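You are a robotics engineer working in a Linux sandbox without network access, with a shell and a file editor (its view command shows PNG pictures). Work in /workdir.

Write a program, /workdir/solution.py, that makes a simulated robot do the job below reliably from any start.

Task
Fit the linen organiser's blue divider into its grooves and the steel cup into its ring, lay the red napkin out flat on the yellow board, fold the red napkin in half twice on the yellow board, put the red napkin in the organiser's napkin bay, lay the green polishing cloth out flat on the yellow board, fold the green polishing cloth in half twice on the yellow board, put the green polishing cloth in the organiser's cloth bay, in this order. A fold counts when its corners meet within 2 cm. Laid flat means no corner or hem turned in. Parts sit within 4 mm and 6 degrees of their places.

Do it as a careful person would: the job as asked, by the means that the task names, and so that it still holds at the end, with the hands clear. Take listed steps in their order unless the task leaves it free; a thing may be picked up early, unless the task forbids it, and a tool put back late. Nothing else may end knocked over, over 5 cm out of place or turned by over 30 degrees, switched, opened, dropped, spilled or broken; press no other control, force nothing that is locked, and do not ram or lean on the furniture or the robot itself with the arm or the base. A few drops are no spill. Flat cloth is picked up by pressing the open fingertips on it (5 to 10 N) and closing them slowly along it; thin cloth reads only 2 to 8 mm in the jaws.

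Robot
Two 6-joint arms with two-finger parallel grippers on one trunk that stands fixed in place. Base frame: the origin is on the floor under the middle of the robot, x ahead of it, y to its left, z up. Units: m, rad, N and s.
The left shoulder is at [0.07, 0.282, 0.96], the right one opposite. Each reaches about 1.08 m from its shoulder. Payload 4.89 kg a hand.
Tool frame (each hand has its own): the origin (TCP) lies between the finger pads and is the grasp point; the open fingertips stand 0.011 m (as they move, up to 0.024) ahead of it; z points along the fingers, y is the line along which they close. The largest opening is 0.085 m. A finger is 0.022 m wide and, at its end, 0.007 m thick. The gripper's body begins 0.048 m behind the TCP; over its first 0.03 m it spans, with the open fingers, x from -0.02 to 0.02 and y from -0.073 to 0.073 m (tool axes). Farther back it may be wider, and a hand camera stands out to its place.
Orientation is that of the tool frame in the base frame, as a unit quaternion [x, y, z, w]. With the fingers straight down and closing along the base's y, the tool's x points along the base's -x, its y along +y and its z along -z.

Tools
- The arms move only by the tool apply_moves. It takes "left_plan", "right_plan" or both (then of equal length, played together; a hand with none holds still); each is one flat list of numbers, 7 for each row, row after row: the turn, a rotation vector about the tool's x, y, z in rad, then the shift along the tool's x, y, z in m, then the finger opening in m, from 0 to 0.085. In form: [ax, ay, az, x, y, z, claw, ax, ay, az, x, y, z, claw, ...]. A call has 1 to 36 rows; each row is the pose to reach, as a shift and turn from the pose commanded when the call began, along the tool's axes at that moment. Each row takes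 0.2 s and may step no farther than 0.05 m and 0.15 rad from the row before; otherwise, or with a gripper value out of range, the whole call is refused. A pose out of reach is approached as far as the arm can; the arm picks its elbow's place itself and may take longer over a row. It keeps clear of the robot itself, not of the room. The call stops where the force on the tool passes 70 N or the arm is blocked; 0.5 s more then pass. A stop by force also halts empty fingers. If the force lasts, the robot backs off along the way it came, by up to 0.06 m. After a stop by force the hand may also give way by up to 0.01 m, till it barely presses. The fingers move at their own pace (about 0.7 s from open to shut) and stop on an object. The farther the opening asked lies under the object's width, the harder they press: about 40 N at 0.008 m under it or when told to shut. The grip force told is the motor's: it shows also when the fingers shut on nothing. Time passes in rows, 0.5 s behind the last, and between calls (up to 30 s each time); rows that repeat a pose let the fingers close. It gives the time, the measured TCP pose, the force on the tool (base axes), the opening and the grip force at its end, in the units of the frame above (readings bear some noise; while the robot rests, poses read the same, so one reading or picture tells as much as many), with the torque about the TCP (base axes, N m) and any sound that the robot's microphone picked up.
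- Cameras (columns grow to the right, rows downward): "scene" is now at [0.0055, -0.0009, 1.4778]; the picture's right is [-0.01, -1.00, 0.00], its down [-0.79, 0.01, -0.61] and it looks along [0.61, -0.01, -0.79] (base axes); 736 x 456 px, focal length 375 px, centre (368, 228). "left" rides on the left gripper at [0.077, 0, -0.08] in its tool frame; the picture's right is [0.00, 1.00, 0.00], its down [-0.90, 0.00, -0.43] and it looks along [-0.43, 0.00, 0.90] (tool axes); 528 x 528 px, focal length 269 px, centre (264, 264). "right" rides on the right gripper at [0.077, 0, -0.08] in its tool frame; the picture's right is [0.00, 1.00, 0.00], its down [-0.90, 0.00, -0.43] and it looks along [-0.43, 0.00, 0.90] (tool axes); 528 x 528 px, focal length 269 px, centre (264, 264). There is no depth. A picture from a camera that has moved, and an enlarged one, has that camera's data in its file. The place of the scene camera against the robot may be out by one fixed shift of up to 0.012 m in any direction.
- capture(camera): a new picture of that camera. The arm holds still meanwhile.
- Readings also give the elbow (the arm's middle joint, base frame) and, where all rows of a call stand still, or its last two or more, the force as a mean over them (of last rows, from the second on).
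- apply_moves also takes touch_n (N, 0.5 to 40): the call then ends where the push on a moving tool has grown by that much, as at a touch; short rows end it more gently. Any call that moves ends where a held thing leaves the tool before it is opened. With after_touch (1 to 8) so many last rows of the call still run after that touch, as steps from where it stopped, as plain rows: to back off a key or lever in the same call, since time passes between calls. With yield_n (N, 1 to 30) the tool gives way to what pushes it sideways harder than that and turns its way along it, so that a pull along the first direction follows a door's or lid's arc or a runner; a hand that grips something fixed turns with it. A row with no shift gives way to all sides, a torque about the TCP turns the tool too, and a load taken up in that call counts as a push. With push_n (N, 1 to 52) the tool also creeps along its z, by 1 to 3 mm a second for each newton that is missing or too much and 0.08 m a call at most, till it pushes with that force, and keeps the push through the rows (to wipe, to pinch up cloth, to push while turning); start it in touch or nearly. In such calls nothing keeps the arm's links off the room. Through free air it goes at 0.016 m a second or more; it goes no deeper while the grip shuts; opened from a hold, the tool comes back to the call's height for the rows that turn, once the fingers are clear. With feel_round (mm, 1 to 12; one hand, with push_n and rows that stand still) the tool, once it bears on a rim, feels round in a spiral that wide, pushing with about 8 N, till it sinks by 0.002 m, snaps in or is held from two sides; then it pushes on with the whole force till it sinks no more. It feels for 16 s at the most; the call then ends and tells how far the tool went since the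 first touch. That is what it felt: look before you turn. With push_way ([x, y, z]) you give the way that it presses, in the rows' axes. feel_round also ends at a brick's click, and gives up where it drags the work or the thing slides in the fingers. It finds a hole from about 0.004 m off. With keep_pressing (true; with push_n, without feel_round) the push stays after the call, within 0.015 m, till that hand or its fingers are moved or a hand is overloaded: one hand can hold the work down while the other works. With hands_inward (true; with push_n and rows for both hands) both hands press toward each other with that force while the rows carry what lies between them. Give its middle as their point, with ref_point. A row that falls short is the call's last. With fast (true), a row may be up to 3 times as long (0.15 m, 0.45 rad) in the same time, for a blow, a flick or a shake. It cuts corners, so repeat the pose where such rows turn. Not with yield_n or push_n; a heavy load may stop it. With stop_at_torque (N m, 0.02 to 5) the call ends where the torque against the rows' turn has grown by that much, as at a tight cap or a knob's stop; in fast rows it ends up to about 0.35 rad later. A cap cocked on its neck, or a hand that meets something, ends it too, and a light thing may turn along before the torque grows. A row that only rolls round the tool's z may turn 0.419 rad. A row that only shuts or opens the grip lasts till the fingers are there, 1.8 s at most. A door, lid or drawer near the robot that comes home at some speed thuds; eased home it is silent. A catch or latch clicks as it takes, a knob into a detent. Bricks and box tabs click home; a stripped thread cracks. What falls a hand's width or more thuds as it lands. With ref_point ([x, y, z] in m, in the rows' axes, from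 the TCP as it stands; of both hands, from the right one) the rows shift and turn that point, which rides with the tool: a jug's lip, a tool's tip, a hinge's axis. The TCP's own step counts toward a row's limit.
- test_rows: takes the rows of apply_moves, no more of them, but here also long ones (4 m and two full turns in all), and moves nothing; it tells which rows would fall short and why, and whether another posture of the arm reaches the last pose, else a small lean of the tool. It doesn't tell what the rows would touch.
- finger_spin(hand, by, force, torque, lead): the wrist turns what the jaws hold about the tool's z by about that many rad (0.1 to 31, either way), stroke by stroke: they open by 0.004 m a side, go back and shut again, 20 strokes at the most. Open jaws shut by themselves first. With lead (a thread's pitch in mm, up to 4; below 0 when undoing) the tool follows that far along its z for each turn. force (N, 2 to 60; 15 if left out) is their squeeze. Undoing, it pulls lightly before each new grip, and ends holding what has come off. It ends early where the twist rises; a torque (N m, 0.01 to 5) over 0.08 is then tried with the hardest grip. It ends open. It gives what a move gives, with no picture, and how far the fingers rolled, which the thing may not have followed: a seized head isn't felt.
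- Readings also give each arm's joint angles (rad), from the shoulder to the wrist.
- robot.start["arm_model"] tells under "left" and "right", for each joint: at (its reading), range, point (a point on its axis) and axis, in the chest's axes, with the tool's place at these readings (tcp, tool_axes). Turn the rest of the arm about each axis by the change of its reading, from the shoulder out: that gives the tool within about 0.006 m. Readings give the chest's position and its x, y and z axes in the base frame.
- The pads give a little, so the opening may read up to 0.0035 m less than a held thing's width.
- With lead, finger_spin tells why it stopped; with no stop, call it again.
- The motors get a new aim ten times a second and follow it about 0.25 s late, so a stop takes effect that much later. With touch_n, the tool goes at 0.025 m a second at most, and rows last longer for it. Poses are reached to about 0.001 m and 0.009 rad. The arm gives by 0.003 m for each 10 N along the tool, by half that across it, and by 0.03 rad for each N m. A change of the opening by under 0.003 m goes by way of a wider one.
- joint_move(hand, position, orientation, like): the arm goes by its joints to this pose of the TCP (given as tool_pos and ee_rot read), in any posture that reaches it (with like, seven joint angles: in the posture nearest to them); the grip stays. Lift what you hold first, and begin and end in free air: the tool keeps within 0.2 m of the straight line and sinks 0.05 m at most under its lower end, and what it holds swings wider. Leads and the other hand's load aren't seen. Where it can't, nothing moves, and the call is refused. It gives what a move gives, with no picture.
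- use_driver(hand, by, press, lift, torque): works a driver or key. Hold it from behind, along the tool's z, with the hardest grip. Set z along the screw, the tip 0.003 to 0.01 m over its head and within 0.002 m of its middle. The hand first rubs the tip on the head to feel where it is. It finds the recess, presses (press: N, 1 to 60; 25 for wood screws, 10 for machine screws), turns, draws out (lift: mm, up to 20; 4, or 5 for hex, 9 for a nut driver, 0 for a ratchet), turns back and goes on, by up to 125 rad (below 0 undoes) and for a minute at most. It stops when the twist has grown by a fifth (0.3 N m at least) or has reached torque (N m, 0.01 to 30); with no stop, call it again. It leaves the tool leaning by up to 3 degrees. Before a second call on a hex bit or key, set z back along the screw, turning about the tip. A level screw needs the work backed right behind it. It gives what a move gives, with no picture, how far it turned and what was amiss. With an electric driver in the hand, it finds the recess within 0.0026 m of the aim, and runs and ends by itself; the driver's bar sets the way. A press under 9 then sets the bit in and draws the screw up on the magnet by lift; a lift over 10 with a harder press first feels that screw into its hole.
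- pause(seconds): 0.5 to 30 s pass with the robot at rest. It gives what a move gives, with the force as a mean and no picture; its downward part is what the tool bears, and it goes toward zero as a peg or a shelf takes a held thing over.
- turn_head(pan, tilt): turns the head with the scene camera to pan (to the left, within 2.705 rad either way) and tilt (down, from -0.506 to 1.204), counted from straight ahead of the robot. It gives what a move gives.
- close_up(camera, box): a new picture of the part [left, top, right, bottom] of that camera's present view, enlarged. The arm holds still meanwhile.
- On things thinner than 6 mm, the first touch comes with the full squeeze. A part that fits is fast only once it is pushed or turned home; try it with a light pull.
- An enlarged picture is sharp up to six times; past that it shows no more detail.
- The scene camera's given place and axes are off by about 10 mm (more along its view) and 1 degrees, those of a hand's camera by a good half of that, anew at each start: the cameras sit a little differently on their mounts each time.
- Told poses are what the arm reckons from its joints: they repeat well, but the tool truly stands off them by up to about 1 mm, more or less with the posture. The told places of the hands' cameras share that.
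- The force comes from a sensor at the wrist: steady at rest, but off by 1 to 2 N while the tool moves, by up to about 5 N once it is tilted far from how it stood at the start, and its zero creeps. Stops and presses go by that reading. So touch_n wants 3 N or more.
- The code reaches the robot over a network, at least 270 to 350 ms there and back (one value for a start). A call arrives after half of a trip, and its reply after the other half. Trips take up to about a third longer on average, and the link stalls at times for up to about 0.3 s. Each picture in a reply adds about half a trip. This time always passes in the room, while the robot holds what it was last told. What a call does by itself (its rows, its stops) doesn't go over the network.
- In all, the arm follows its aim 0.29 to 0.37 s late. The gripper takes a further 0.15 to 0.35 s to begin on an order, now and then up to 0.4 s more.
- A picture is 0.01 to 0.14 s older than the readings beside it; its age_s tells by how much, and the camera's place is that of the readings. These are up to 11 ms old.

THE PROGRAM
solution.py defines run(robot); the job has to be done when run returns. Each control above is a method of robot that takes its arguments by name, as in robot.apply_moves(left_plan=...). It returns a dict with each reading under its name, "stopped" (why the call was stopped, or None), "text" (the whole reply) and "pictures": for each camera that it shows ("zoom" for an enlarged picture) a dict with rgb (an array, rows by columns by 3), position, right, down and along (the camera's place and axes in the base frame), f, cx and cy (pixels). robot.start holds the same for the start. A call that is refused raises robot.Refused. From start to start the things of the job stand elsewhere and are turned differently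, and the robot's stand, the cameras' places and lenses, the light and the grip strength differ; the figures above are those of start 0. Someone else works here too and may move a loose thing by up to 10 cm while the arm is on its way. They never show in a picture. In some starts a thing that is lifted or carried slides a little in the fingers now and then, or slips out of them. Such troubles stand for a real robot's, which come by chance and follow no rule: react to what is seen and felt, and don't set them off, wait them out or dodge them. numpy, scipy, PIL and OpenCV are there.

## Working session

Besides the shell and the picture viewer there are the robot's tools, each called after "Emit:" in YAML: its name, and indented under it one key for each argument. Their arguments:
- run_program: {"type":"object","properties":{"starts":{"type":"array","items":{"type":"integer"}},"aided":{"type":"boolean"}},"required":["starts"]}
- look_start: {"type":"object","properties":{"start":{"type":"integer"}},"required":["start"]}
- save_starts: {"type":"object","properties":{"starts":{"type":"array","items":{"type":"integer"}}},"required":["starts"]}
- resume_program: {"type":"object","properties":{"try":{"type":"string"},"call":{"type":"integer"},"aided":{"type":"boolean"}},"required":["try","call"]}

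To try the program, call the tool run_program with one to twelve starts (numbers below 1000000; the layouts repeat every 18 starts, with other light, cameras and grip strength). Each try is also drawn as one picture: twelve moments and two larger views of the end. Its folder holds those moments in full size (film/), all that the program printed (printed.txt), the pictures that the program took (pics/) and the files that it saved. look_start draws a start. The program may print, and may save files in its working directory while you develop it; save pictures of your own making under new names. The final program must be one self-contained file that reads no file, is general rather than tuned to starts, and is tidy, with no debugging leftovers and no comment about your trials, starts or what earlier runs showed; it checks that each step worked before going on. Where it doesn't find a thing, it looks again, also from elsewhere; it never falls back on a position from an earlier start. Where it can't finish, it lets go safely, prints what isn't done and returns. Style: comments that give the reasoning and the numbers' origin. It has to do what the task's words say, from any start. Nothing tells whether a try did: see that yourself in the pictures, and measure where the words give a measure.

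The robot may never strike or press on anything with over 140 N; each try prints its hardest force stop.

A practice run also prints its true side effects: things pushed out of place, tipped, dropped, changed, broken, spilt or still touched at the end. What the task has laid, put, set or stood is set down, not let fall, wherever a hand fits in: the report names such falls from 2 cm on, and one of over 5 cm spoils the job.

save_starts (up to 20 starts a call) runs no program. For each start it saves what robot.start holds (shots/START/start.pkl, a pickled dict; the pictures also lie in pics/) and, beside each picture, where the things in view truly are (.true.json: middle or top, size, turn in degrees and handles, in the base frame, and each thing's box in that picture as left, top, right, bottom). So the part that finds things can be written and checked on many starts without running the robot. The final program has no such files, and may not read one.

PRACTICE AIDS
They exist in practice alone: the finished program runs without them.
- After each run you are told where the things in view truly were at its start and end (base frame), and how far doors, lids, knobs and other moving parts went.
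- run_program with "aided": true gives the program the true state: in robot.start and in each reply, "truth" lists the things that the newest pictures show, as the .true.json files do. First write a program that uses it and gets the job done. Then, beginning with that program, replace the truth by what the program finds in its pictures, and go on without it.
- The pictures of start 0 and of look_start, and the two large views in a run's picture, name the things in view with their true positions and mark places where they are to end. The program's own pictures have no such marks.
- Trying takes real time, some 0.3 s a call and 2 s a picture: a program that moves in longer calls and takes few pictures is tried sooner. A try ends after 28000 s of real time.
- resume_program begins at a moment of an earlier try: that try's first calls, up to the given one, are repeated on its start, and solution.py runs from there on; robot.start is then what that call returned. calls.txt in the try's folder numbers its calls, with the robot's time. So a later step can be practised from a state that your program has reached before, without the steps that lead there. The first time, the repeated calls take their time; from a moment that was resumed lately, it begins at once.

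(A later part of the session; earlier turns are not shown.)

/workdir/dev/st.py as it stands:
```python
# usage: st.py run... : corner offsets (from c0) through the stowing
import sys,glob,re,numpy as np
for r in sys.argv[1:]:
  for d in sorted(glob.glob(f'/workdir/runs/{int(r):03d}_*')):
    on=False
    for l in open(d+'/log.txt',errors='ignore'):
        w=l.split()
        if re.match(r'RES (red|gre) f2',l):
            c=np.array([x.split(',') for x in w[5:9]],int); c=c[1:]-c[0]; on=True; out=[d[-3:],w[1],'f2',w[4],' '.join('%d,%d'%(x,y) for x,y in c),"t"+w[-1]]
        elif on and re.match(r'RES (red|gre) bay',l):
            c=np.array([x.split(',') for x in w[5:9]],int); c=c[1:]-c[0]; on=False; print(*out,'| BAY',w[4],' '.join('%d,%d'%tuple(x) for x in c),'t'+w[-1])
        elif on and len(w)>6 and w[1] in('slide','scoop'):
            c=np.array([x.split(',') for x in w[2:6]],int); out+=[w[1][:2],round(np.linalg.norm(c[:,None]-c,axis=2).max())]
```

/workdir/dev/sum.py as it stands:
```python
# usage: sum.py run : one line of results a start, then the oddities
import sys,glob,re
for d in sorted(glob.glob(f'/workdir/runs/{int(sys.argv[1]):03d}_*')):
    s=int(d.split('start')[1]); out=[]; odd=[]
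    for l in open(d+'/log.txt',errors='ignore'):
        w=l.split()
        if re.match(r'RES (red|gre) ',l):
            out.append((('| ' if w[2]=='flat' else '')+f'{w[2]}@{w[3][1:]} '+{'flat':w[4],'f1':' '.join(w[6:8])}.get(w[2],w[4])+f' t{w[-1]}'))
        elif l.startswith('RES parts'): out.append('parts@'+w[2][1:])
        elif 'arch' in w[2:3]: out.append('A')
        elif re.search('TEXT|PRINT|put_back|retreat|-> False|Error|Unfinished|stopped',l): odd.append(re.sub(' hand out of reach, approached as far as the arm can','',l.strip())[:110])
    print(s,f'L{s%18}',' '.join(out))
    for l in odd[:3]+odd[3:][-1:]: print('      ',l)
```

Emit:
run_program:
  starts: [176,181,182,186,187,189,191,193,194,195,198,199]
  aided: true

```text
start 176: the program ran to its end; ended at 847 s after 320 calls; force stops 0; side effects: none; picture: runs/081_start176/film.png
truly, at the start (base frame, m): divider middle [0.866, 0.052, 0.773], turned -47.0 degrees; straw cup middle [0.788, 0.214, 0.775], turned -17.0 degrees; red napkin middle [0.467, 0.05, 0.738], its own corners [[0.296, 0.069, 0.71], [0.47, -0.106, 0.698], [0.638, 0.038, 0.747], [0.473, 0.224, 0.74]], 98% lying open; yellow board top [0.721, -0.081, 0.744], turned -45.0 degrees; organiser's napkin bay top [0.87, -0.3, 0.745], turned -45.0 degrees; green polishing cloth middle [0.609, 0.184, 0.741], its own corners [[0.419, 0.199, 0.738], [0.585, 0.0, 0.746], [0.789, 0.166, 0.741], [0.623, 0.366, 0.741]], 100% lying open; organiser's cloth bay top [0.993, -0.177, 0.745], turned -45.0 degrees
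truly, at the end (base frame, m): divider middle [0.932, -0.238, 0.772], turned -45.0 degrees; straw cup middle [0.952, -0.053, 0.78], turned -27.0 degrees; red napkin middle [0.861, -0.298, 0.749], its own corners [[0.947, -0.297, 0.747], [0.94, -0.298, 0.748], [0.944, -0.285, 0.747], [0.944, -0.296, 0.746]], 28% lying open; yellow board top [0.721, -0.081, 0.744], turned -45.0 degrees; organiser's napkin bay top [0.87, -0.3, 0.745], turned -45.0 degrees; green polishing cloth middle [0.998, -0.179, 0.75], its own corners [[1.005, -0.093, 0.747], [1.002, -0.093, 0.748], [0.982, -0.09, 0.746], [0.997, -0.099, 0.746]], 30% lying open; organiser's cloth bay top [0.993, -0.177, 0.745], turned -45.0 degrees; linen organiser middle [0.91, -0.217, 0.757], turned -45.0 degrees

start 181: the program ran to its end; ended at 824 s after 313 calls; force stops 0; side effects: none; picture: runs/081_start181/film.png
truly, at the start (base frame, m): divider middle [0.868, 0.121, 0.773], turned -44.0 degrees; straw cup middle [0.769, 0.215, 0.775], turned 140.0 degrees; red napkin middle [0.487, 0.099, 0.738], its own corners [[0.322, 0.108, 0.701], [0.502, -0.064, 0.709], [0.659, 0.104, 0.745], [0.476, 0.273, 0.741]], 96% lying open; yellow board top [0.721, -0.01, 0.744], turned -45.0 degrees; organiser's napkin bay top [0.87, -0.229, 0.745], turned -45.0 degrees; green polishing cloth middle [0.625, 0.293, 0.74], its own corners [[0.435, 0.277, 0.734], [0.632, 0.109, 0.747], [0.806, 0.306, 0.741], [0.618, 0.464, 0.711]], 100% lying open; organiser's cloth bay top [0.993, -0.106, 0.745], turned -45.0 degrees; divider rest middle [0.868, 0.121, 0.75], turned -44.0 degrees
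truly, at the end (base frame, m): divider middle [0.931, -0.168, 0.772], turned -45.0 degrees; straw cup middle [0.951, 0.017, 0.78], turned 145.0 degrees; red napkin middle [0.856, -0.227, 0.75], its own corners [[0.942, -0.235, 0.746], [0.937, -0.237, 0.748], [0.939, -0.228, 0.749], [0.935, -0.227, 0.746]], 28% lying open; yellow board top [0.721, -0.01, 0.744], turned -45.0 degrees; organiser's napkin bay top [0.87, -0.229, 0.745], turned -45.0 degrees; green polishing cloth middle [0.997, -0.108, 0.749], its own corners [[0.986, -0.015, 0.748], [0.996, -0.021, 0.749], [0.989, -0.027, 0.753], [0.99, -0.024, 0.746]], 28% lying open; organiser's cloth bay top [0.993, -0.106, 0.745], turned -45.0 degrees; linen organiser middle [0.91, -0.147, 0.757], turned -45.0 degrees

start 182: the program ran to its end; ended at 821 s after 319 calls; force stops 0; side effects: none; picture: runs/081_start182/film.png
truly, at the start (base frame, m): divider middle [0.832, 0.082, 0.773], turned -40.0 degrees; straw cup middle [0.745, 0.177, 0.775], turned 142.0 degrees; red napkin middle [0.439, 0.084, 0.739], its own corners [[0.259, 0.099, 0.727], [0.435, -0.075, 0.702], [0.61, 0.069, 0.748], [0.449, 0.258, 0.741]], 100% lying open; yellow board top [0.686, -0.045, 0.744], turned -45.0 degrees; organiser's napkin bay top [0.834, -0.264, 0.745], turned -45.0 degrees; green polishing cloth middle [0.578, 0.249, 0.739], its own corners [[0.409, 0.26, 0.698], [0.542, 0.069, 0.741], [0.756, 0.22, 0.741], [0.603, 0.429, 0.732]], 100% lying open; organiser's cloth bay top [0.957, -0.141, 0.745], turned -45.0 degrees; measure leaflet middle [0.92, 0.494, 0.873], turned 45.0 degrees; divider rest middle [0.832, 0.082, 0.75], turned -40.0 degrees; valve spring middle [0.969, 0.134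, 0.763], turned 135.0 degrees; linen organiser middle [0.875, -0.182, 0.757], turned -45.0 degrees
truly, at the end (base frame, m): divider middle [0.897, -0.203, 0.772], turned -45.0 degrees; straw cup middle [0.917, -0.018, 0.78], turned 131.0 degrees; red napkin middle [0.819, -0.264, 0.75], its own corners [[0.904, -0.274, 0.747], [0.902, -0.275, 0.748], [0.903, -0.267, 0.749], [0.897, -0.269, 0.746]], 29% lying open; yellow board top [0.686, -0.045, 0.744], turned -45.0 degrees; organiser's napkin bay top [0.834, -0.264, 0.745], turned -45.0 degrees; green polishing cloth middle [0.956, -0.14, 0.749], its own corners [[0.951, -0.047, 0.748], [0.96, -0.055, 0.749], [0.951, -0.059, 0.751], [0.955, -0.055, 0.746]], 28% lying open; organiser's cloth bay top [0.957, -0.141, 0.745], turned -45.0 degrees; linen organiser middle [0.875, -0.182, 0.757], turned -45.0 degrees

start 186: the program ran to its end; ended at 780 s after 293 calls; force stops 0; side effects: none; picture: runs/081_start186/film.png
truly, at the start (base frame, m): divider middle [0.799, 0.198, 0.773], turned -44.0 degrees; straw cup middle [0.707, 0.283, 0.775], turned 127.0 degrees; red napkin middle [0.408, 0.184, 0.739], its own corners [[0.239, 0.186, 0.706], [0.419, 0.014, 0.717], [0.58, 0.193, 0.748], [0.394, 0.358, 0.74]], 100% lying open; yellow board top [0.651, 0.061, 0.744], turned -45.0 degrees; organiser's napkin bay top [0.799, -0.158, 0.745], turned -45.0 degrees; green polishing cloth middle [0.553, 0.373, 0.739], its own corners [[0.373, 0.362, 0.711], [0.542, 0.189, 0.743], [0.733, 0.37, 0.741], [0.561, 0.546, 0.715]], 99% lying open; organiser's cloth bay top [0.922, -0.035, 0.745], turned -45.0 degrees; linen organiser middle [0.84, -0.076, 0.757], turned -45.0 degrees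; measure leaflet middle [0.885, 0.6, 0.873], turned 45.0 degrees; divider rest middle [0.799, 0.198, 0.75], turned -44.0 degrees
truly, at the end (base frame, m): divider middle [0.861, -0.096, 0.772], turned -45.0 degrees; straw cup middle [0.881, 0.088, 0.78], turned 118.0 degrees; red napkin middle [0.791, -0.159, 0.751], its own corners [[0.877, -0.159, 0.746], [0.873, -0.164, 0.748], [0.871, -0.15, 0.756], [0.869, -0.153, 0.746]], 27% lying open; yellow board top [0.651, 0.061, 0.744], turned -45.0 degrees; organiser's napkin bay top [0.799, -0.158, 0.745], turned -45.0 degrees; green polishing cloth middle [0.921, -0.042, 0.75], its own corners [[0.921, 0.045, 0.748], [0.917, 0.045, 0.748], [0.906, 0.044, 0.75], [0.92, 0.039, 0.746]], 28% lying open; organiser's cloth bay top [0.922, -0.035, 0.745], turned -45.0 degrees; linen organiser middle [0.84, -0.076, 0.757], turned -45.0 degrees

start 187: the program ran to its end; ended at 854 s after 314 calls; force stops 0; side effects: none; picture: runs/081_start187/film.png
truly, at the start (base frame, m): divider middle [0.829, -0.052, 0.773], turned -42.0 degrees; straw cup middle [0.739, 0.035, 0.775], turned 137.0 degrees; red napkin middle [0.437, -0.04, 0.739], its own corners [[0.266, -0.015, 0.711], [0.409, -0.199, 0.705], [0.606, -0.074, 0.749], [0.467, 0.133, 0.741]], 100% lying open; yellow board top [0.686, -0.187, 0.744], turned -45.0 degrees; organiser's napkin bay top [0.834, -0.406, 0.745], turned -45.0 degrees; green polishing cloth middle [0.591, 0.119, 0.74], its own corners [[0.413, 0.13, 0.707], [0.561, -0.063, 0.742], [0.771, 0.095, 0.741], [0.61, 0.292, 0.717]], 100% lying open; organiser's cloth bay top [0.957, -0.283, 0.745], turned -45.0 degrees
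truly, at the end (base frame, m): divider middle [0.896, -0.344, 0.772], turned -45.0 degrees; straw cup middle [0.917, -0.16, 0.78], turned 127.0 degrees; red napkin middle [0.818, -0.402, 0.75], its own corners [[0.897, -0.412, 0.747], [0.903, -0.412, 0.748], [0.899, -0.408, 0.75], [0.895, -0.412, 0.746]], 28% lying open; yellow board top [0.686, -0.187, 0.744], turned -45.0 degrees; organiser's napkin bay top [0.834, -0.406, 0.745], turned -45.0 degrees; green polishing cloth middle [0.96, -0.287, 0.751], its own corners [[0.961, -0.198, 0.748], [0.96, -0.201, 0.749], [0.939, -0.2, 0.746], [0.964, -0.209, 0.746]], 29% lying open; organiser's cloth bay top [0.957, -0.283, 0.745], turned -45.0 degrees; linen organiser middle [0.875, -0.324, 0.757], turned -45.0 degrees

start 189: the program ran to its end; ended at 859 s after 321 calls; force stops 0; side effects: none; picture: runs/081_start189/film.png
truly, at the start (base frame, m): divider middle [0.881, 0.128, 0.773], turned -49.0 degrees; straw cup middle [0.762, 0.244, 0.775], turned 134.0 degrees; red napkin middle [0.473, 0.136, 0.74], its own corners [[0.292, 0.144, 0.733], [0.462, -0.035, 0.721], [0.646, 0.126, 0.746], [0.481, 0.31, 0.736]], 100% lying open; yellow board top [0.721, -0.01, 0.744], turned -45.0 degrees; organiser's napkin bay top [0.87, -0.229, 0.745], turned -45.0 degrees; green polishing cloth middle [0.612, 0.293, 0.739], its own corners [[0.424, 0.276, 0.73], [0.62, 0.11, 0.745], [0.792, 0.307, 0.741], [0.611, 0.458, 0.703]], 99% lying open; organiser's cloth bay top [0.993, -0.106, 0.745], turned -45.0 degrees; linen organiser middle [0.91, -0.147, 0.757], turned -45.0 degrees
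truly, at the end (base frame, m): divider middle [0.932, -0.17, 0.772], turned -45.0 degrees; straw cup middle [0.95, 0.015, 0.78], turned 140.0 degrees; red napkin middle [0.862, -0.226, 0.75], its own corners [[0.948, -0.23, 0.746], [0.943, -0.232, 0.747], [0.944, -0.224, 0.749], [0.94, -0.22, 0.746]], 28% lying open; yellow board top [0.721, -0.01, 0.744], turned -45.0 degrees; organiser's napkin bay top [0.87, -0.231, 0.745], turned -45.0 degrees; green polishing cloth middle [0.992, -0.112, 0.75], its own corners [[0.99, -0.021, 0.748], [0.988, -0.026, 0.75], [0.98, -0.029, 0.75], [0.989, -0.03, 0.746]], 29% lying open; organiser's cloth bay top [0.992, -0.107, 0.745], turned -45.0 degrees; linen organiser middle [0.91, -0.148, 0.757], turned -45.0 degrees

start 191: the program ran to its end; ended at 880 s after 335 calls; force stops 0; side effects: none; picture: runs/081_start191/film.png
truly, at the start (base frame, m): divider middle [0.793, -0.017, 0.773], turned -44.0 degrees; straw cup middle [0.706, 0.089, 0.775], turned 134.0 degrees; red napkin middle [0.441, -0.019, 0.741], its own corners [[0.259, -0.011, 0.741], [0.426, -0.196, 0.739], [0.615, -0.029, 0.745], [0.447, 0.156, 0.741]], 100% lying open; yellow board top [0.651, -0.151, 0.744], turned -45.0 degrees; organiser's napkin bay top [0.799, -0.371, 0.745], turned -45.0 degrees; green polishing cloth middle [0.555, 0.155, 0.74], its own corners [[0.375, 0.159, 0.711], [0.534, -0.028, 0.742], [0.734, 0.139, 0.741], [0.565, 0.329, 0.718]], 100% lying open; organiser's cloth bay top [0.922, -0.247, 0.745], turned -45.0 degrees; measure leaflet middle [0.885, 0.388, 0.873], turned 45.0 degrees; divider rest middle [0.793, -0.017, 0.75], turned -44.0 degrees
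truly, at the end (base frame, m): divider middle [0.86, -0.309, 0.772], turned -45.0 degrees; straw cup middle [0.881, -0.124, 0.78], turned 121.0 degrees; red napkin middle [0.786, -0.366, 0.75], its own corners [[0.871, -0.372, 0.747], [0.868, -0.372, 0.748], [0.868, -0.365, 0.749], [0.866, -0.371, 0.746]], 28% lying open; yellow board top [0.651, -0.151, 0.744], turned -45.0 degrees; organiser's napkin bay top [0.798, -0.37, 0.745], turned -45.0 degrees; green polishing cloth middle [0.918, -0.249, 0.75], its own corners [[0.926, -0.161, 0.747], [0.916, -0.157, 0.754], [0.907, -0.163, 0.757], [0.926, -0.173, 0.746]], 29% lying open; organiser's cloth bay top [0.922, -0.247, 0.745], turned -45.0 degrees; linen organiser middle [0.839, -0.288, 0.757], turned -45.0 degrees

start 193: the program ran to its end; ended at 861 s after 325 calls; force stops 0; side effects: none; picture: runs/081_start193/film.png
truly, at the start (base frame, m): divider middle [0.826, 0.169, 0.773], turned -39.0 degrees; straw cup middle [0.732, 0.253, 0.775], turned 137.0 degrees; red napkin middle [0.433, 0.167, 0.739], its own corners [[0.251, 0.179, 0.734], [0.425, 0.002, 0.71], [0.605, 0.154, 0.746], [0.443, 0.341, 0.738]], 100% lying open; yellow board top [0.686, 0.025, 0.744], turned -45.0 degrees; organiser's napkin bay top [0.834, -0.194, 0.745], turned -45.0 degrees; green polishing cloth middle [0.593, 0.34, 0.739], its own corners [[0.408, 0.34, 0.721], [0.581, 0.156, 0.742], [0.774, 0.335, 0.741], [0.595, 0.504, 0.705]], 100% lying open; organiser's cloth bay top [0.957, -0.071, 0.745], turned -45.0 degrees; linen organiser middle [0.875, -0.111, 0.757], turned -45.0 degrees
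truly, at the end (base frame, m): divider middle [0.897, -0.132, 0.772], turned -45.0 degrees; straw cup middle [0.916, 0.053, 0.78], turned 143.0 degrees; red napkin middle [0.825, -0.19, 0.748], its own corners [[0.914, -0.19, 0.747], [0.908, -0.193, 0.748], [0.902, -0.189, 0.749], [0.904, -0.185, 0.746]], 28% lying open; yellow board top [0.686, 0.025, 0.744], turned -45.0 degrees; organiser's napkin bay top [0.834, -0.194, 0.745], turned -45.0 degrees; green polishing cloth middle [0.963, -0.07, 0.75], its own corners [[0.955, 0.021, 0.746], [0.96, 0.016, 0.748], [0.944, 0.014, 0.748], [0.975, 0.003, 0.746]], 28% lying open; organiser's cloth bay top [0.957, -0.071, 0.745], turned -45.0 degrees; linen organiser middle [0.875, -0.111, 0.757], turned -45.0 degrees

start 194: the program ran to its end; ended at 849 s after 313 calls; force stops 0; side effects: none; picture: runs/081_start194/film.png
truly, at the start (base frame, m): divider middle [0.866, 0.052, 0.773], turned -47.0 degrees; straw cup middle [0.788, 0.214, 0.775], turned -17.0 degrees; red napkin middle [0.467, 0.05, 0.738], its own corners [[0.296, 0.069, 0.71], [0.47, -0.106, 0.698], [0.638, 0.038, 0.747], [0.473, 0.224, 0.74]], 98% lying open; yellow board top [0.721, -0.081, 0.744], turned -45.0 degrees; organiser's napkin bay top [0.87, -0.3, 0.745], turned -45.0 degrees; green polishing cloth middle [0.609, 0.184, 0.741], its own corners [[0.419, 0.199, 0.738], [0.585, 0.0, 0.746], [0.789, 0.166, 0.741], [0.623, 0.366, 0.741]], 100% lying open; organiser's cloth bay top [0.993, -0.177, 0.745], turned -45.0 degrees; divider rest middle [0.866, 0.052, 0.75], turned -47.0 degrees; measure leaflet middle [0.956, 0.459, 0.873], turned 45.0 degrees
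truly, at the end (base frame, m): divider middle [0.932, -0.238, 0.772], turned -45.0 degrees; straw cup middle [0.953, -0.053, 0.78], turned -30.0 degrees; red napkin middle [0.859, -0.296, 0.75], its own corners [[0.943, -0.303, 0.747], [0.943, -0.304, 0.747], [0.943, -0.292, 0.75], [0.935, -0.297, 0.746]], 29% lying open; yellow board top [0.721, -0.081, 0.744], turned -45.0 degrees; organiser's napkin bay top [0.87, -0.3, 0.745], turned -45.0 degrees; green polishing cloth middle [0.997, -0.172, 0.75], its own corners [[0.994, -0.081, 0.747], [0.998, -0.084, 0.749], [0.984, -0.088, 0.751], [0.998, -0.094, 0.746]], 30% lying open; organiser's cloth bay top [0.994, -0.177, 0.745], turned -45.0 degrees; linen organiser middle [0.911, -0.217, 0.757], turned -45.0 degrees

start 195: the program ran to its end; ended at 816 s after 316 calls; force stops 0; side effects: none; picture: runs/081_start195/film.png
truly, at the start (base frame, m): divider middle [0.795, 0.131, 0.773], turned -45.0 degrees; straw cup middle [0.694, 0.227, 0.775], turned 135.0 degrees; red napkin middle [0.384, 0.131, 0.737], its own corners [[0.214, 0.138, 0.705], [0.395, -0.032, 0.708], [0.556, 0.133, 0.741], [0.382, 0.298, 0.719]], 96% lying open; yellow board top [0.651, -0.01, 0.744], turned -45.0 degrees; organiser's napkin bay top [0.799, -0.229, 0.745], turned -45.0 degrees; green polishing cloth middle [0.533, 0.282, 0.739], its own corners [[0.35, 0.28, 0.715], [0.519, 0.098, 0.742], [0.713, 0.275, 0.741], [0.541, 0.46, 0.722]], 100% lying open; organiser's cloth bay top [0.922, -0.106, 0.745], turned -45.0 degrees; linen organiser middle [0.84, -0.147, 0.757], turned -45.0 degrees; divider rest middle [0.795, 0.131, 0.75], turned -45.0 degrees
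truly, at the end (base frame, m): divider middle [0.861, -0.168, 0.772], turned -45.0 degrees; straw cup middle [0.88, 0.017, 0.78], turned 142.0 degrees; red napkin middle [0.784, -0.223, 0.75], its own corners [[0.866, -0.229, 0.747], [0.867, -0.235, 0.747], [0.867, -0.228, 0.751], [0.861, -0.23, 0.746]], 28% lying open; yellow board top [0.651, -0.01, 0.744], turned -45.0 degrees; organiser's napkin bay top [0.799, -0.229, 0.745], turned -45.0 degrees; green polishing cloth middle [0.924, -0.108, 0.75], its own corners [[0.92, -0.017, 0.748], [0.921, -0.022, 0.749], [0.913, -0.024, 0.75], [0.92, -0.026, 0.746]], 28% lying open; organiser's cloth bay top [0.922, -0.106, 0.745], turned -45.0 degrees; linen organiser middle [0.84, -0.147, 0.757], turned -45.0 degrees

start 198: the program ran to its end; ended at 863 s after 319 calls; force stops 0; side effects: none; picture: runs/081_start198/film.png
truly, at the start (base frame, m): divider middle [0.856, 0.049, 0.773], turned -47.0 degrees; straw cup middle [0.77, 0.16, 0.775], turned 129.0 degrees; red napkin middle [0.476, 0.061, 0.739], its own corners [[0.304, 0.094, 0.717], [0.448, -0.091, 0.698], [0.644, 0.02, 0.747], [0.512, 0.231, 0.741]], 100% lying open; yellow board top [0.721, -0.081, 0.744], turned -45.0 degrees; organiser's napkin bay top [0.87, -0.3, 0.745], turned -45.0 degrees; green polishing cloth middle [0.612, 0.219, 0.739], its own corners [[0.43, 0.203, 0.715], [0.611, 0.035, 0.745], [0.792, 0.225, 0.741], [0.616, 0.388, 0.709]], 100% lying open; organiser's cloth bay top [0.993, -0.177, 0.745], turned -45.0 degrees
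truly, at the end (base frame, m): divider middle [0.932, -0.239, 0.772], turned -45.0 degrees; straw cup middle [0.952, -0.053, 0.78], turned 117.0 degrees; red napkin middle [0.855, -0.298, 0.75], its own corners [[0.939, -0.306, 0.746], [0.938, -0.309, 0.747], [0.938, -0.302, 0.754], [0.931, -0.299, 0.746]], 28% lying open; yellow board top [0.721, -0.081, 0.744], turned -45.0 degrees; organiser's napkin bay top [0.87, -0.3, 0.745], turned -45.0 degrees; green polishing cloth middle [0.995, -0.178, 0.749], its own corners [[0.992, -0.088, 0.746], [0.99, -0.088, 0.747], [0.978, -0.094, 0.752], [0.989, -0.101, 0.746]], 29% lying open; organiser's cloth bay top [0.993, -0.177, 0.745], turned -45.0 degrees; linen organiser middle [0.91, -0.217, 0.757], turned -45.0 degrees

start 199: the program ran to its end; ended at 801 s after 309 calls; force stops 0; side effects: none; picture: runs/081_start199/film.png
truly, at the start (base frame, m): divider middle [0.868, 0.121, 0.773], turned -44.0 degrees; straw cup middle [0.769, 0.215, 0.775], turned 140.0 degrees; red napkin middle [0.487, 0.099, 0.738], its own corners [[0.322, 0.108, 0.701], [0.502, -0.064, 0.709], [0.659, 0.104, 0.745], [0.476, 0.273, 0.741]], 96% lying open; yellow board top [0.721, -0.01, 0.744], turned -45.0 degrees; organiser's napkin bay top [0.87, -0.229, 0.745], turned -45.0 degrees; green polishing cloth middle [0.625, 0.293, 0.74], its own corners [[0.435, 0.277, 0.734], [0.632, 0.109, 0.747], [0.806, 0.306, 0.741], [0.618, 0.464, 0.711]], 100% lying open; organiser's cloth bay top [0.993, -0.106, 0.745], turned -45.0 degrees; measure leaflet middle [0.956, 0.529, 0.873], turned 45.0 degrees; linen organiser middle [0.91, -0.147, 0.757], turned -45.0 degrees; divider rest middle [0.868, 0.121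, 0.75], turned -44.0 degrees
truly, at the end (base frame, m): divider middle [0.932, -0.17, 0.772], turned -45.0 degrees; straw cup middle [0.952, 0.015, 0.78], turned 144.0 degrees; red napkin middle [0.857, -0.228, 0.749], its own corners [[0.942, -0.231, 0.747], [0.937, -0.234, 0.748], [0.94, -0.222, 0.748], [0.939, -0.229, 0.746]], 28% lying open; yellow board top [0.721, -0.01, 0.744], turned -45.0 degrees; organiser's napkin bay top [0.87, -0.23, 0.745], turned -45.0 degrees; green polishing cloth middle [0.996, -0.108, 0.75], its own corners [[0.99, -0.019, 0.747], [0.995, -0.024, 0.749], [0.984, -0.022, 0.751], [0.994, -0.025, 0.746]], 29% lying open; organiser's cloth bay top [0.993, -0.108, 0.745], turned -45.0 degrees; linen organiser middle [0.911, -0.148, 0.757], turned -45.0 degrees
```

```bash
cd /workdir/dev; python3 sum.py 81; python3 st.py 81; grep "^LAY\|stowed" ../runs/081_*/log.txt | cut -c1-200
```

```text
176 L14 parts@112 | flat@145 248 t4 f1@171 1,0 -1,6 t16 f2@190 13 t29 bay@214 14 t22 | flat@239 254 t7 f1@265 4,-3 0,7 t16 f2@284 13 t33 bay@319 23 t30
       RES stowed -> False
181 L1 parts@112 | flat@138 249 t3 f1@164 -1,0 -2,2 t15 f2@183 6 t33 bay@207 11 t30 | flat@238 257 t5 f1@264 3,-3 -3,0 t16 f2@283 9 t25 bay@312 13 t23
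182 L2 parts@112 | flat@150 247 t3 f1@176 -2,1 -3,1 t16 f2@195 7 t34 bay@219 9 t25 | flat@244 254 t8 f1@270 6,-8 -2,4 t17 f2@289 10 t24 bay@318 12 t22
186 L6 parts@91 | flat@124 245 t9 f1@150 -1,1 -3,1 t16 f2@169 12 t31 bay@193 16 t33 | flat@218 255 t6 f1@244 6,-6 1,7 t16 f2@263 9 t35 bay@292 15 t27
187 L7 parts@112 | flat@145 247 t6 f1@171 1,-2 1,0 t16 f2@190 8 t33 bay@214 8 t27 | flat@239 256 t7 f1@265 6,-6 -1,6 t17 f2@284 17 t33 bay@313 27 t39
       c38 TEXT left: row 12 (row 12: joint 3 at its end (1 is at the shoulder); short by 0.01 m and 0.0 rad)
       c79 TEXT left: row 3 (row 3: joint 3 at its end (1 is at the shoulder); short by 0.01 m and 0.0 rad)
       c300 TEXT stopped in row 2 (right hand): the held thing left the tool; the commanded pose is now the measured 
189 L9 parts@113 | flat@146 248 t5 f1@172 -1,2 -1,4 t16 f2@191 10 t28 bay@215 13 t24 | flat@246 254 t10 f1@272 2,-4 -1,2 t16 f2@291 9 t29 bay@320 13 t25
191 L11 parts@140 | flat@166 248 t3 f1@192 1,-1 -1,5 t16 f2@211 5 t32 bay@235 8 t26 | flat@260 253 t10 f1@286 1,-6 -8,4 t15 f2@305 32 t29 bay@334 24 t24
       133 c54 insert right [259.1,36.9,29.4] 0.03 -> False
       145 c59 put_back right [4.5,194.0,30.4] 0.06 -> None
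193 L13 parts@111 | flat@144 247 t6 f1@170 0,-4 0,-1 t15 f2@189 8 t26 bay@213 12 t21 | flat@244 254 t8 f1@276 8,-9 -1,4 t19 f2@295 18 t26 bay@324 33 t25
194 L14 parts@111 | flat@144 248 t7 f1@170 -2,-1 -1,3 t16 f2@189 10 t37 bay@213 12 t25 | flat@238 253 t7 f1@264 7,-7 -1,4 t16 f2@283 8 t29 bay@312 16 t25
195 L15 parts@114 | flat@147 248 t5 f1@173 0,0 -1,1 t15 f2@192 6 t32 bay@216 8 t26 | flat@241 255 t6 f1@267 0,-1 -4,1 t16 f2@286 5 t28 bay@315 10 t25
       c302 TEXT stopped in row 2 (right hand): the held thing left the tool; the commanded pose is now the measured 
198 L0 parts@111 | flat@144 248 t6 f1@170 -1,-1 -1,4 t15 f2@189 11 t31 bay@213 12 t28 | flat@244 255 t8 f1@270 6,-6 -3,1 t16 f2@289 11 t23 bay@318 16 t23
199 L1 parts@114 | flat@140 248 t3 f1@166 2,-1 -1,4 t16 f2@185 10 t30 bay@209 12 t29 | flat@234 254 t6 f1@260 4,-1 -3,7 t16 f2@279 6 t30 bay@308 12 t26
176 red f2 13 3,-5 -8,-11 1,-1 t29 sl 16 sc 16 | BAY 14 -4,-5 -10,7 -2,-1 t22
176 gre f2 13 4,2 -7,-3 3,4 t33 sl 15 sl 15 sl 16 sc 18 | BAY 23 -2,-3 -18,-15 -1,-10 t30
181 red f2 6 2,-2 -2,-4 1,-2 t33 sl 5 sc 9 | BAY 11 -2,-5 -7,3 -11,1 t30
181 gre f2 9 6,2 8,-2 3,1 t25 sl 9 sl 9 sc 9 | BAY 13 12,3 11,-7 9,-4 t23
182 red f2 7 -2,-3 -5,-3 0,-3 t34 sl 8 sc 12 | BAY 9 -1,-2 -6,4 -9,-2 t25
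182 gre f2 10 8,-1 6,-6 6,3 t24 sl 11 sl 12 sc 11 | BAY 12 12,0 8,-9 8,-3 t22
186 red f2 12 4,0 0,-6 0,-2 t31 sl 11 sc 14 | BAY 16 1,-6 -11,3 -10,-1 t33
186 gre f2 9 3,3 -1,0 5,5 t35 sl 9 sl 9 sc 14 | BAY 15 -3,-3 -10,-12 4,-5 t27
187 red f2 8 -1,0 -2,-5 3,0 t33 sl 9 sc 11 | BAY 8 4,4 -2,4 -2,-1 t27
187 gre f2 17 2,1 -7,-6 5,5 t33 sl 21 sl 21 sc 22 | BAY 27 1,-2 -14,-17 10,-5 t39
189 red f2 10 3,-7 -1,-9 -2,0 t28 sl 12 sc 12 | BAY 13 -2,-5 -7,1 -12,1 t24
189 gre f2 9 3,-4 2,-6 4,2 t29 sl 10 sl 10 sc 12 | BAY 13 3,-5 -1,-13 6,-7 t25
191 red f2 5 3,0 -1,-3 2,-1 t32 sl 6 sc 9 | BAY 8 -2,-3 -7,2 -4,-3 t26
191 gre f2 32 2,-9 -4,-12 6,0 t29 sl 30 sl 30 sc 30 | BAY 24 -10,-4 -12,-15 9,-9 t24
193 red f2 8 2,-2 1,-7 5,0 t26 sl 8 sc 12 | BAY 12 -2,-6 -9,-7 -10,-3 t21
193 gre f2 18 4,0 -1,-7 9,7 t26 sl 20 sl 20 sc 20 | BAY 33 7,0 -3,-13 27,1 t25
194 red f2 10 -1,2 -6,0 3,-2 t37 sl 11 sc 16 | BAY 12 1,-1 -8,7 -10,-2 t25
194 gre f2 8 4,2 2,-2 6,4 t29 sl 8 sl 8 sc 13 | BAY 16 5,1 -2,-12 12,-6 t25
195 red f2 6 3,-2 0,-4 1,-2 t32 sl 7 sc 9 | BAY 8 5,-4 0,1 -2,-5 t26
195 gre f2 5 5,-3 4,-4 2,-1 t28 sl 6 sl 6 sc 9 | BAY 10 5,-3 0,-10 7,-7 t25
198 red f2 11 0,2 -4,0 4,-2 t31 sl 12 sc 12 | BAY 12 2,-2 -3,2 -10,0 t28
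198 gre f2 11 2,-1 2,-5 5,5 t23 sl 12 sl 12 sc 13 | BAY 16 -1,-2 -6,-14 7,-12 t23
199 red f2 10 2,-5 -4,-7 2,1 t30 sl 12 sc 14 | BAY 12 -1,-5 -8,5 -3,0 t29
199 gre f2 6 4,1 -2,0 1,3 t30 sl 6 sl 6 sc 10 | BAY 12 7,0 -2,-6 7,-1 t26
../runs/081_start176/log.txt:LAY red - scoop c206 17 0,0 1,-6 -11,-13 end 98
../runs/081_start176/log.txt:LAY red 0 wall c209 11 -1,4 4,-1 -6,-6 end 79
../runs/081_start176/log.txt:LAY gre - scoop c312 18 -4,-4 0,-3 -14,-11 end 109
../runs/081_start176/log.txt:LAY gre 0 wall c315 22 1,9 -1,8 -17,-4 end 94
../runs/081_start176/log.txt:RES stowed -> False
../runs/081_start181/log.txt:LAY red - scoop c199 9 -1,1 0,-1 -5,-6 end 100
../runs/081_start181/log.txt:LAY red 0 wall c202 11 0,11 5,9 -3,4 end 82
../runs/081_start181/log.txt:LAY gre - scoop c305 9 -4,-1 2,1 2,-6 end 106
../runs/081_start181/log.txt:LAY gre 0 wall c308 13 -9,4 3,8 1,2 end 91
../runs/081_start182/log.txt:LAY red - scoop c211 12 0,3 -3,-1 -8,-6 end 101
../runs/081_start182/log.txt:LAY red 0 wall c214 9 -2,8 1,8 -6,3 end 83
../runs/081_start182/log.txt:LAY gre - scoop c311 12 -7,-3 0,-4 -2,-11 end 106
../runs/081_start182/log.txt:LAY gre 0 wall c314 12 -9,4 3,4 0,-1 end 92
../runs/081_start186/log.txt:LAY red - scoop c185 14 1,2 3,0 -1,-7 end 100
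../runs/081_start186/log.txt:LAY red 0 wall c188 14 -1,10 5,11 -4,1 end 81
../runs/081_start186/log.txt:LAY gre - scoop c285 13 -5,-4 -3,-3 -8,-9 end 102
../runs/081_start186/log.txt:LAY gre 0 wall c288 15 -4,6 -6,2 -14,-4 end 82
../runs/081_start187/log.txt:LAY red - scoop c206 11 -3,1 -5,-2 -6,-8 end 100
../runs/081_start187/log.txt:LAY red 0 wall c209 9 -3,1 -7,6 -8,-1 end 80
../runs/081_start187/log.txt:LAY gre - scoop c306 22 -6,-4 -4,-4 -17,-14 end 104
../runs/081_start187/log.txt:LAY gre 0 wall c309 25 -9,6 -9,4 -24,-9 end 89
../runs/081_start189/log.txt:LAY red - scoop c207 12 1,0 5,-8 1,-12 end 98
../runs/081_start189/log.txt:LAY red 0 wall c210 12 1,12 5,9 1,6 end 81
../runs/081_start189/log.txt:LAY gre - scoop c313 12 -5,-1 -4,-6 -4,-11 end 102
../runs/081_start189/log.txt:LAY gre 0 wall c316 11 -6,7 -4,1 -8,-4 end 84
../runs/081_start191/log.txt:LAY red - scoop c227 9 -1,1 0,-1 -4,-7 end 98
../runs/081_start191/log.txt:LAY red 0 wall c230 8 -2,5 0,3 -5,-2 end 81
../runs/081_start191/log.txt:LAY gre - scoop c327 30 -6,0 -10,-10 -13,-14 end 103
../runs/081_start191/log.txt:LAY gre 0 wall c330 23 -8,8 -18,5 -20,-4 end 89
../runs/081_start193/log.txt:LAY red - scoop c205 11 -5,2 -4,-1 -1,-8 end 99
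../runs/081_start193/log.txt:LAY red 0 wall c208 11 -4,11 3,10 4,4 end 81
../runs/081_start193/log.txt:LAY gre - scoop c317 20 -11,-6 -6,-6 -12,-15 end 104
../runs/081_start193/log.txt:LAY gre 0 wall c320 32 -28,-1 -20,-1 -30,-12 end 90
../runs/081_start194/log.txt:LAY red - scoop c205 16 -4,3 -7,3 -15,-5 end 93
../runs/081_start194/log.txt:LAY red 0 wall c208 12 -2,9 -1,10 -10,1 end 81
../runs/081_start194/log.txt:LAY gre - scoop c305 12 -6,-4 -1,-3 -5,-11 end 111
../runs/081_start194/log.txt:LAY gre 0 wall c308 15 -12,6 -7,7 -14,-3 end 94
../runs/081_start195/log.txt:LAY red - scoop c208 9 -1,2 1,-1 -2,-6 end 97
../runs/081_start195/log.txt:LAY red 0 wall c211 9 -4,3 -1,8 -6,2 end 79
../runs/081_start195/log.txt:LAY gre - scoop c308 10 -3,1 1,-2 -3,-8 end 104
../runs/081_start195/log.txt:LAY gre 0 wall c311 9 -6,6 -2,4 -6,-2 end 88
../runs/081_start198/log.txt:LAY red - scoop c205 12 -3,3 -5,2 -8,-3 end 99
../runs/081_start198/log.txt:LAY red 0 wall c208 12 -1,11 2,12 -4,8 end 82
../runs/081_start198/log.txt:LAY gre - scoop c311 13 -6,-4 -4,-6 -4,-11 end 106
../runs/081_start198/log.txt:LAY gre 0 wall c314 14 -8,12 -9,10 -13,0 end 88
../runs/081_start199/log.txt:LAY red - scoop c201 14 -2,-1 -1,-6 -9,-11 end 97
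../runs/081_start199/log.txt:LAY red 0 wall c204 10 1,4 5,2 -4,-4 end 80
../runs/081_start199/log.txt:LAY gre - scoop c301 10 -2,-2 1,-3 -6,-7 end 105
../runs/081_start199/log.txt:LAY gre 0 wall c304 11 -6,1 1,2 -8,-4 end 89
```

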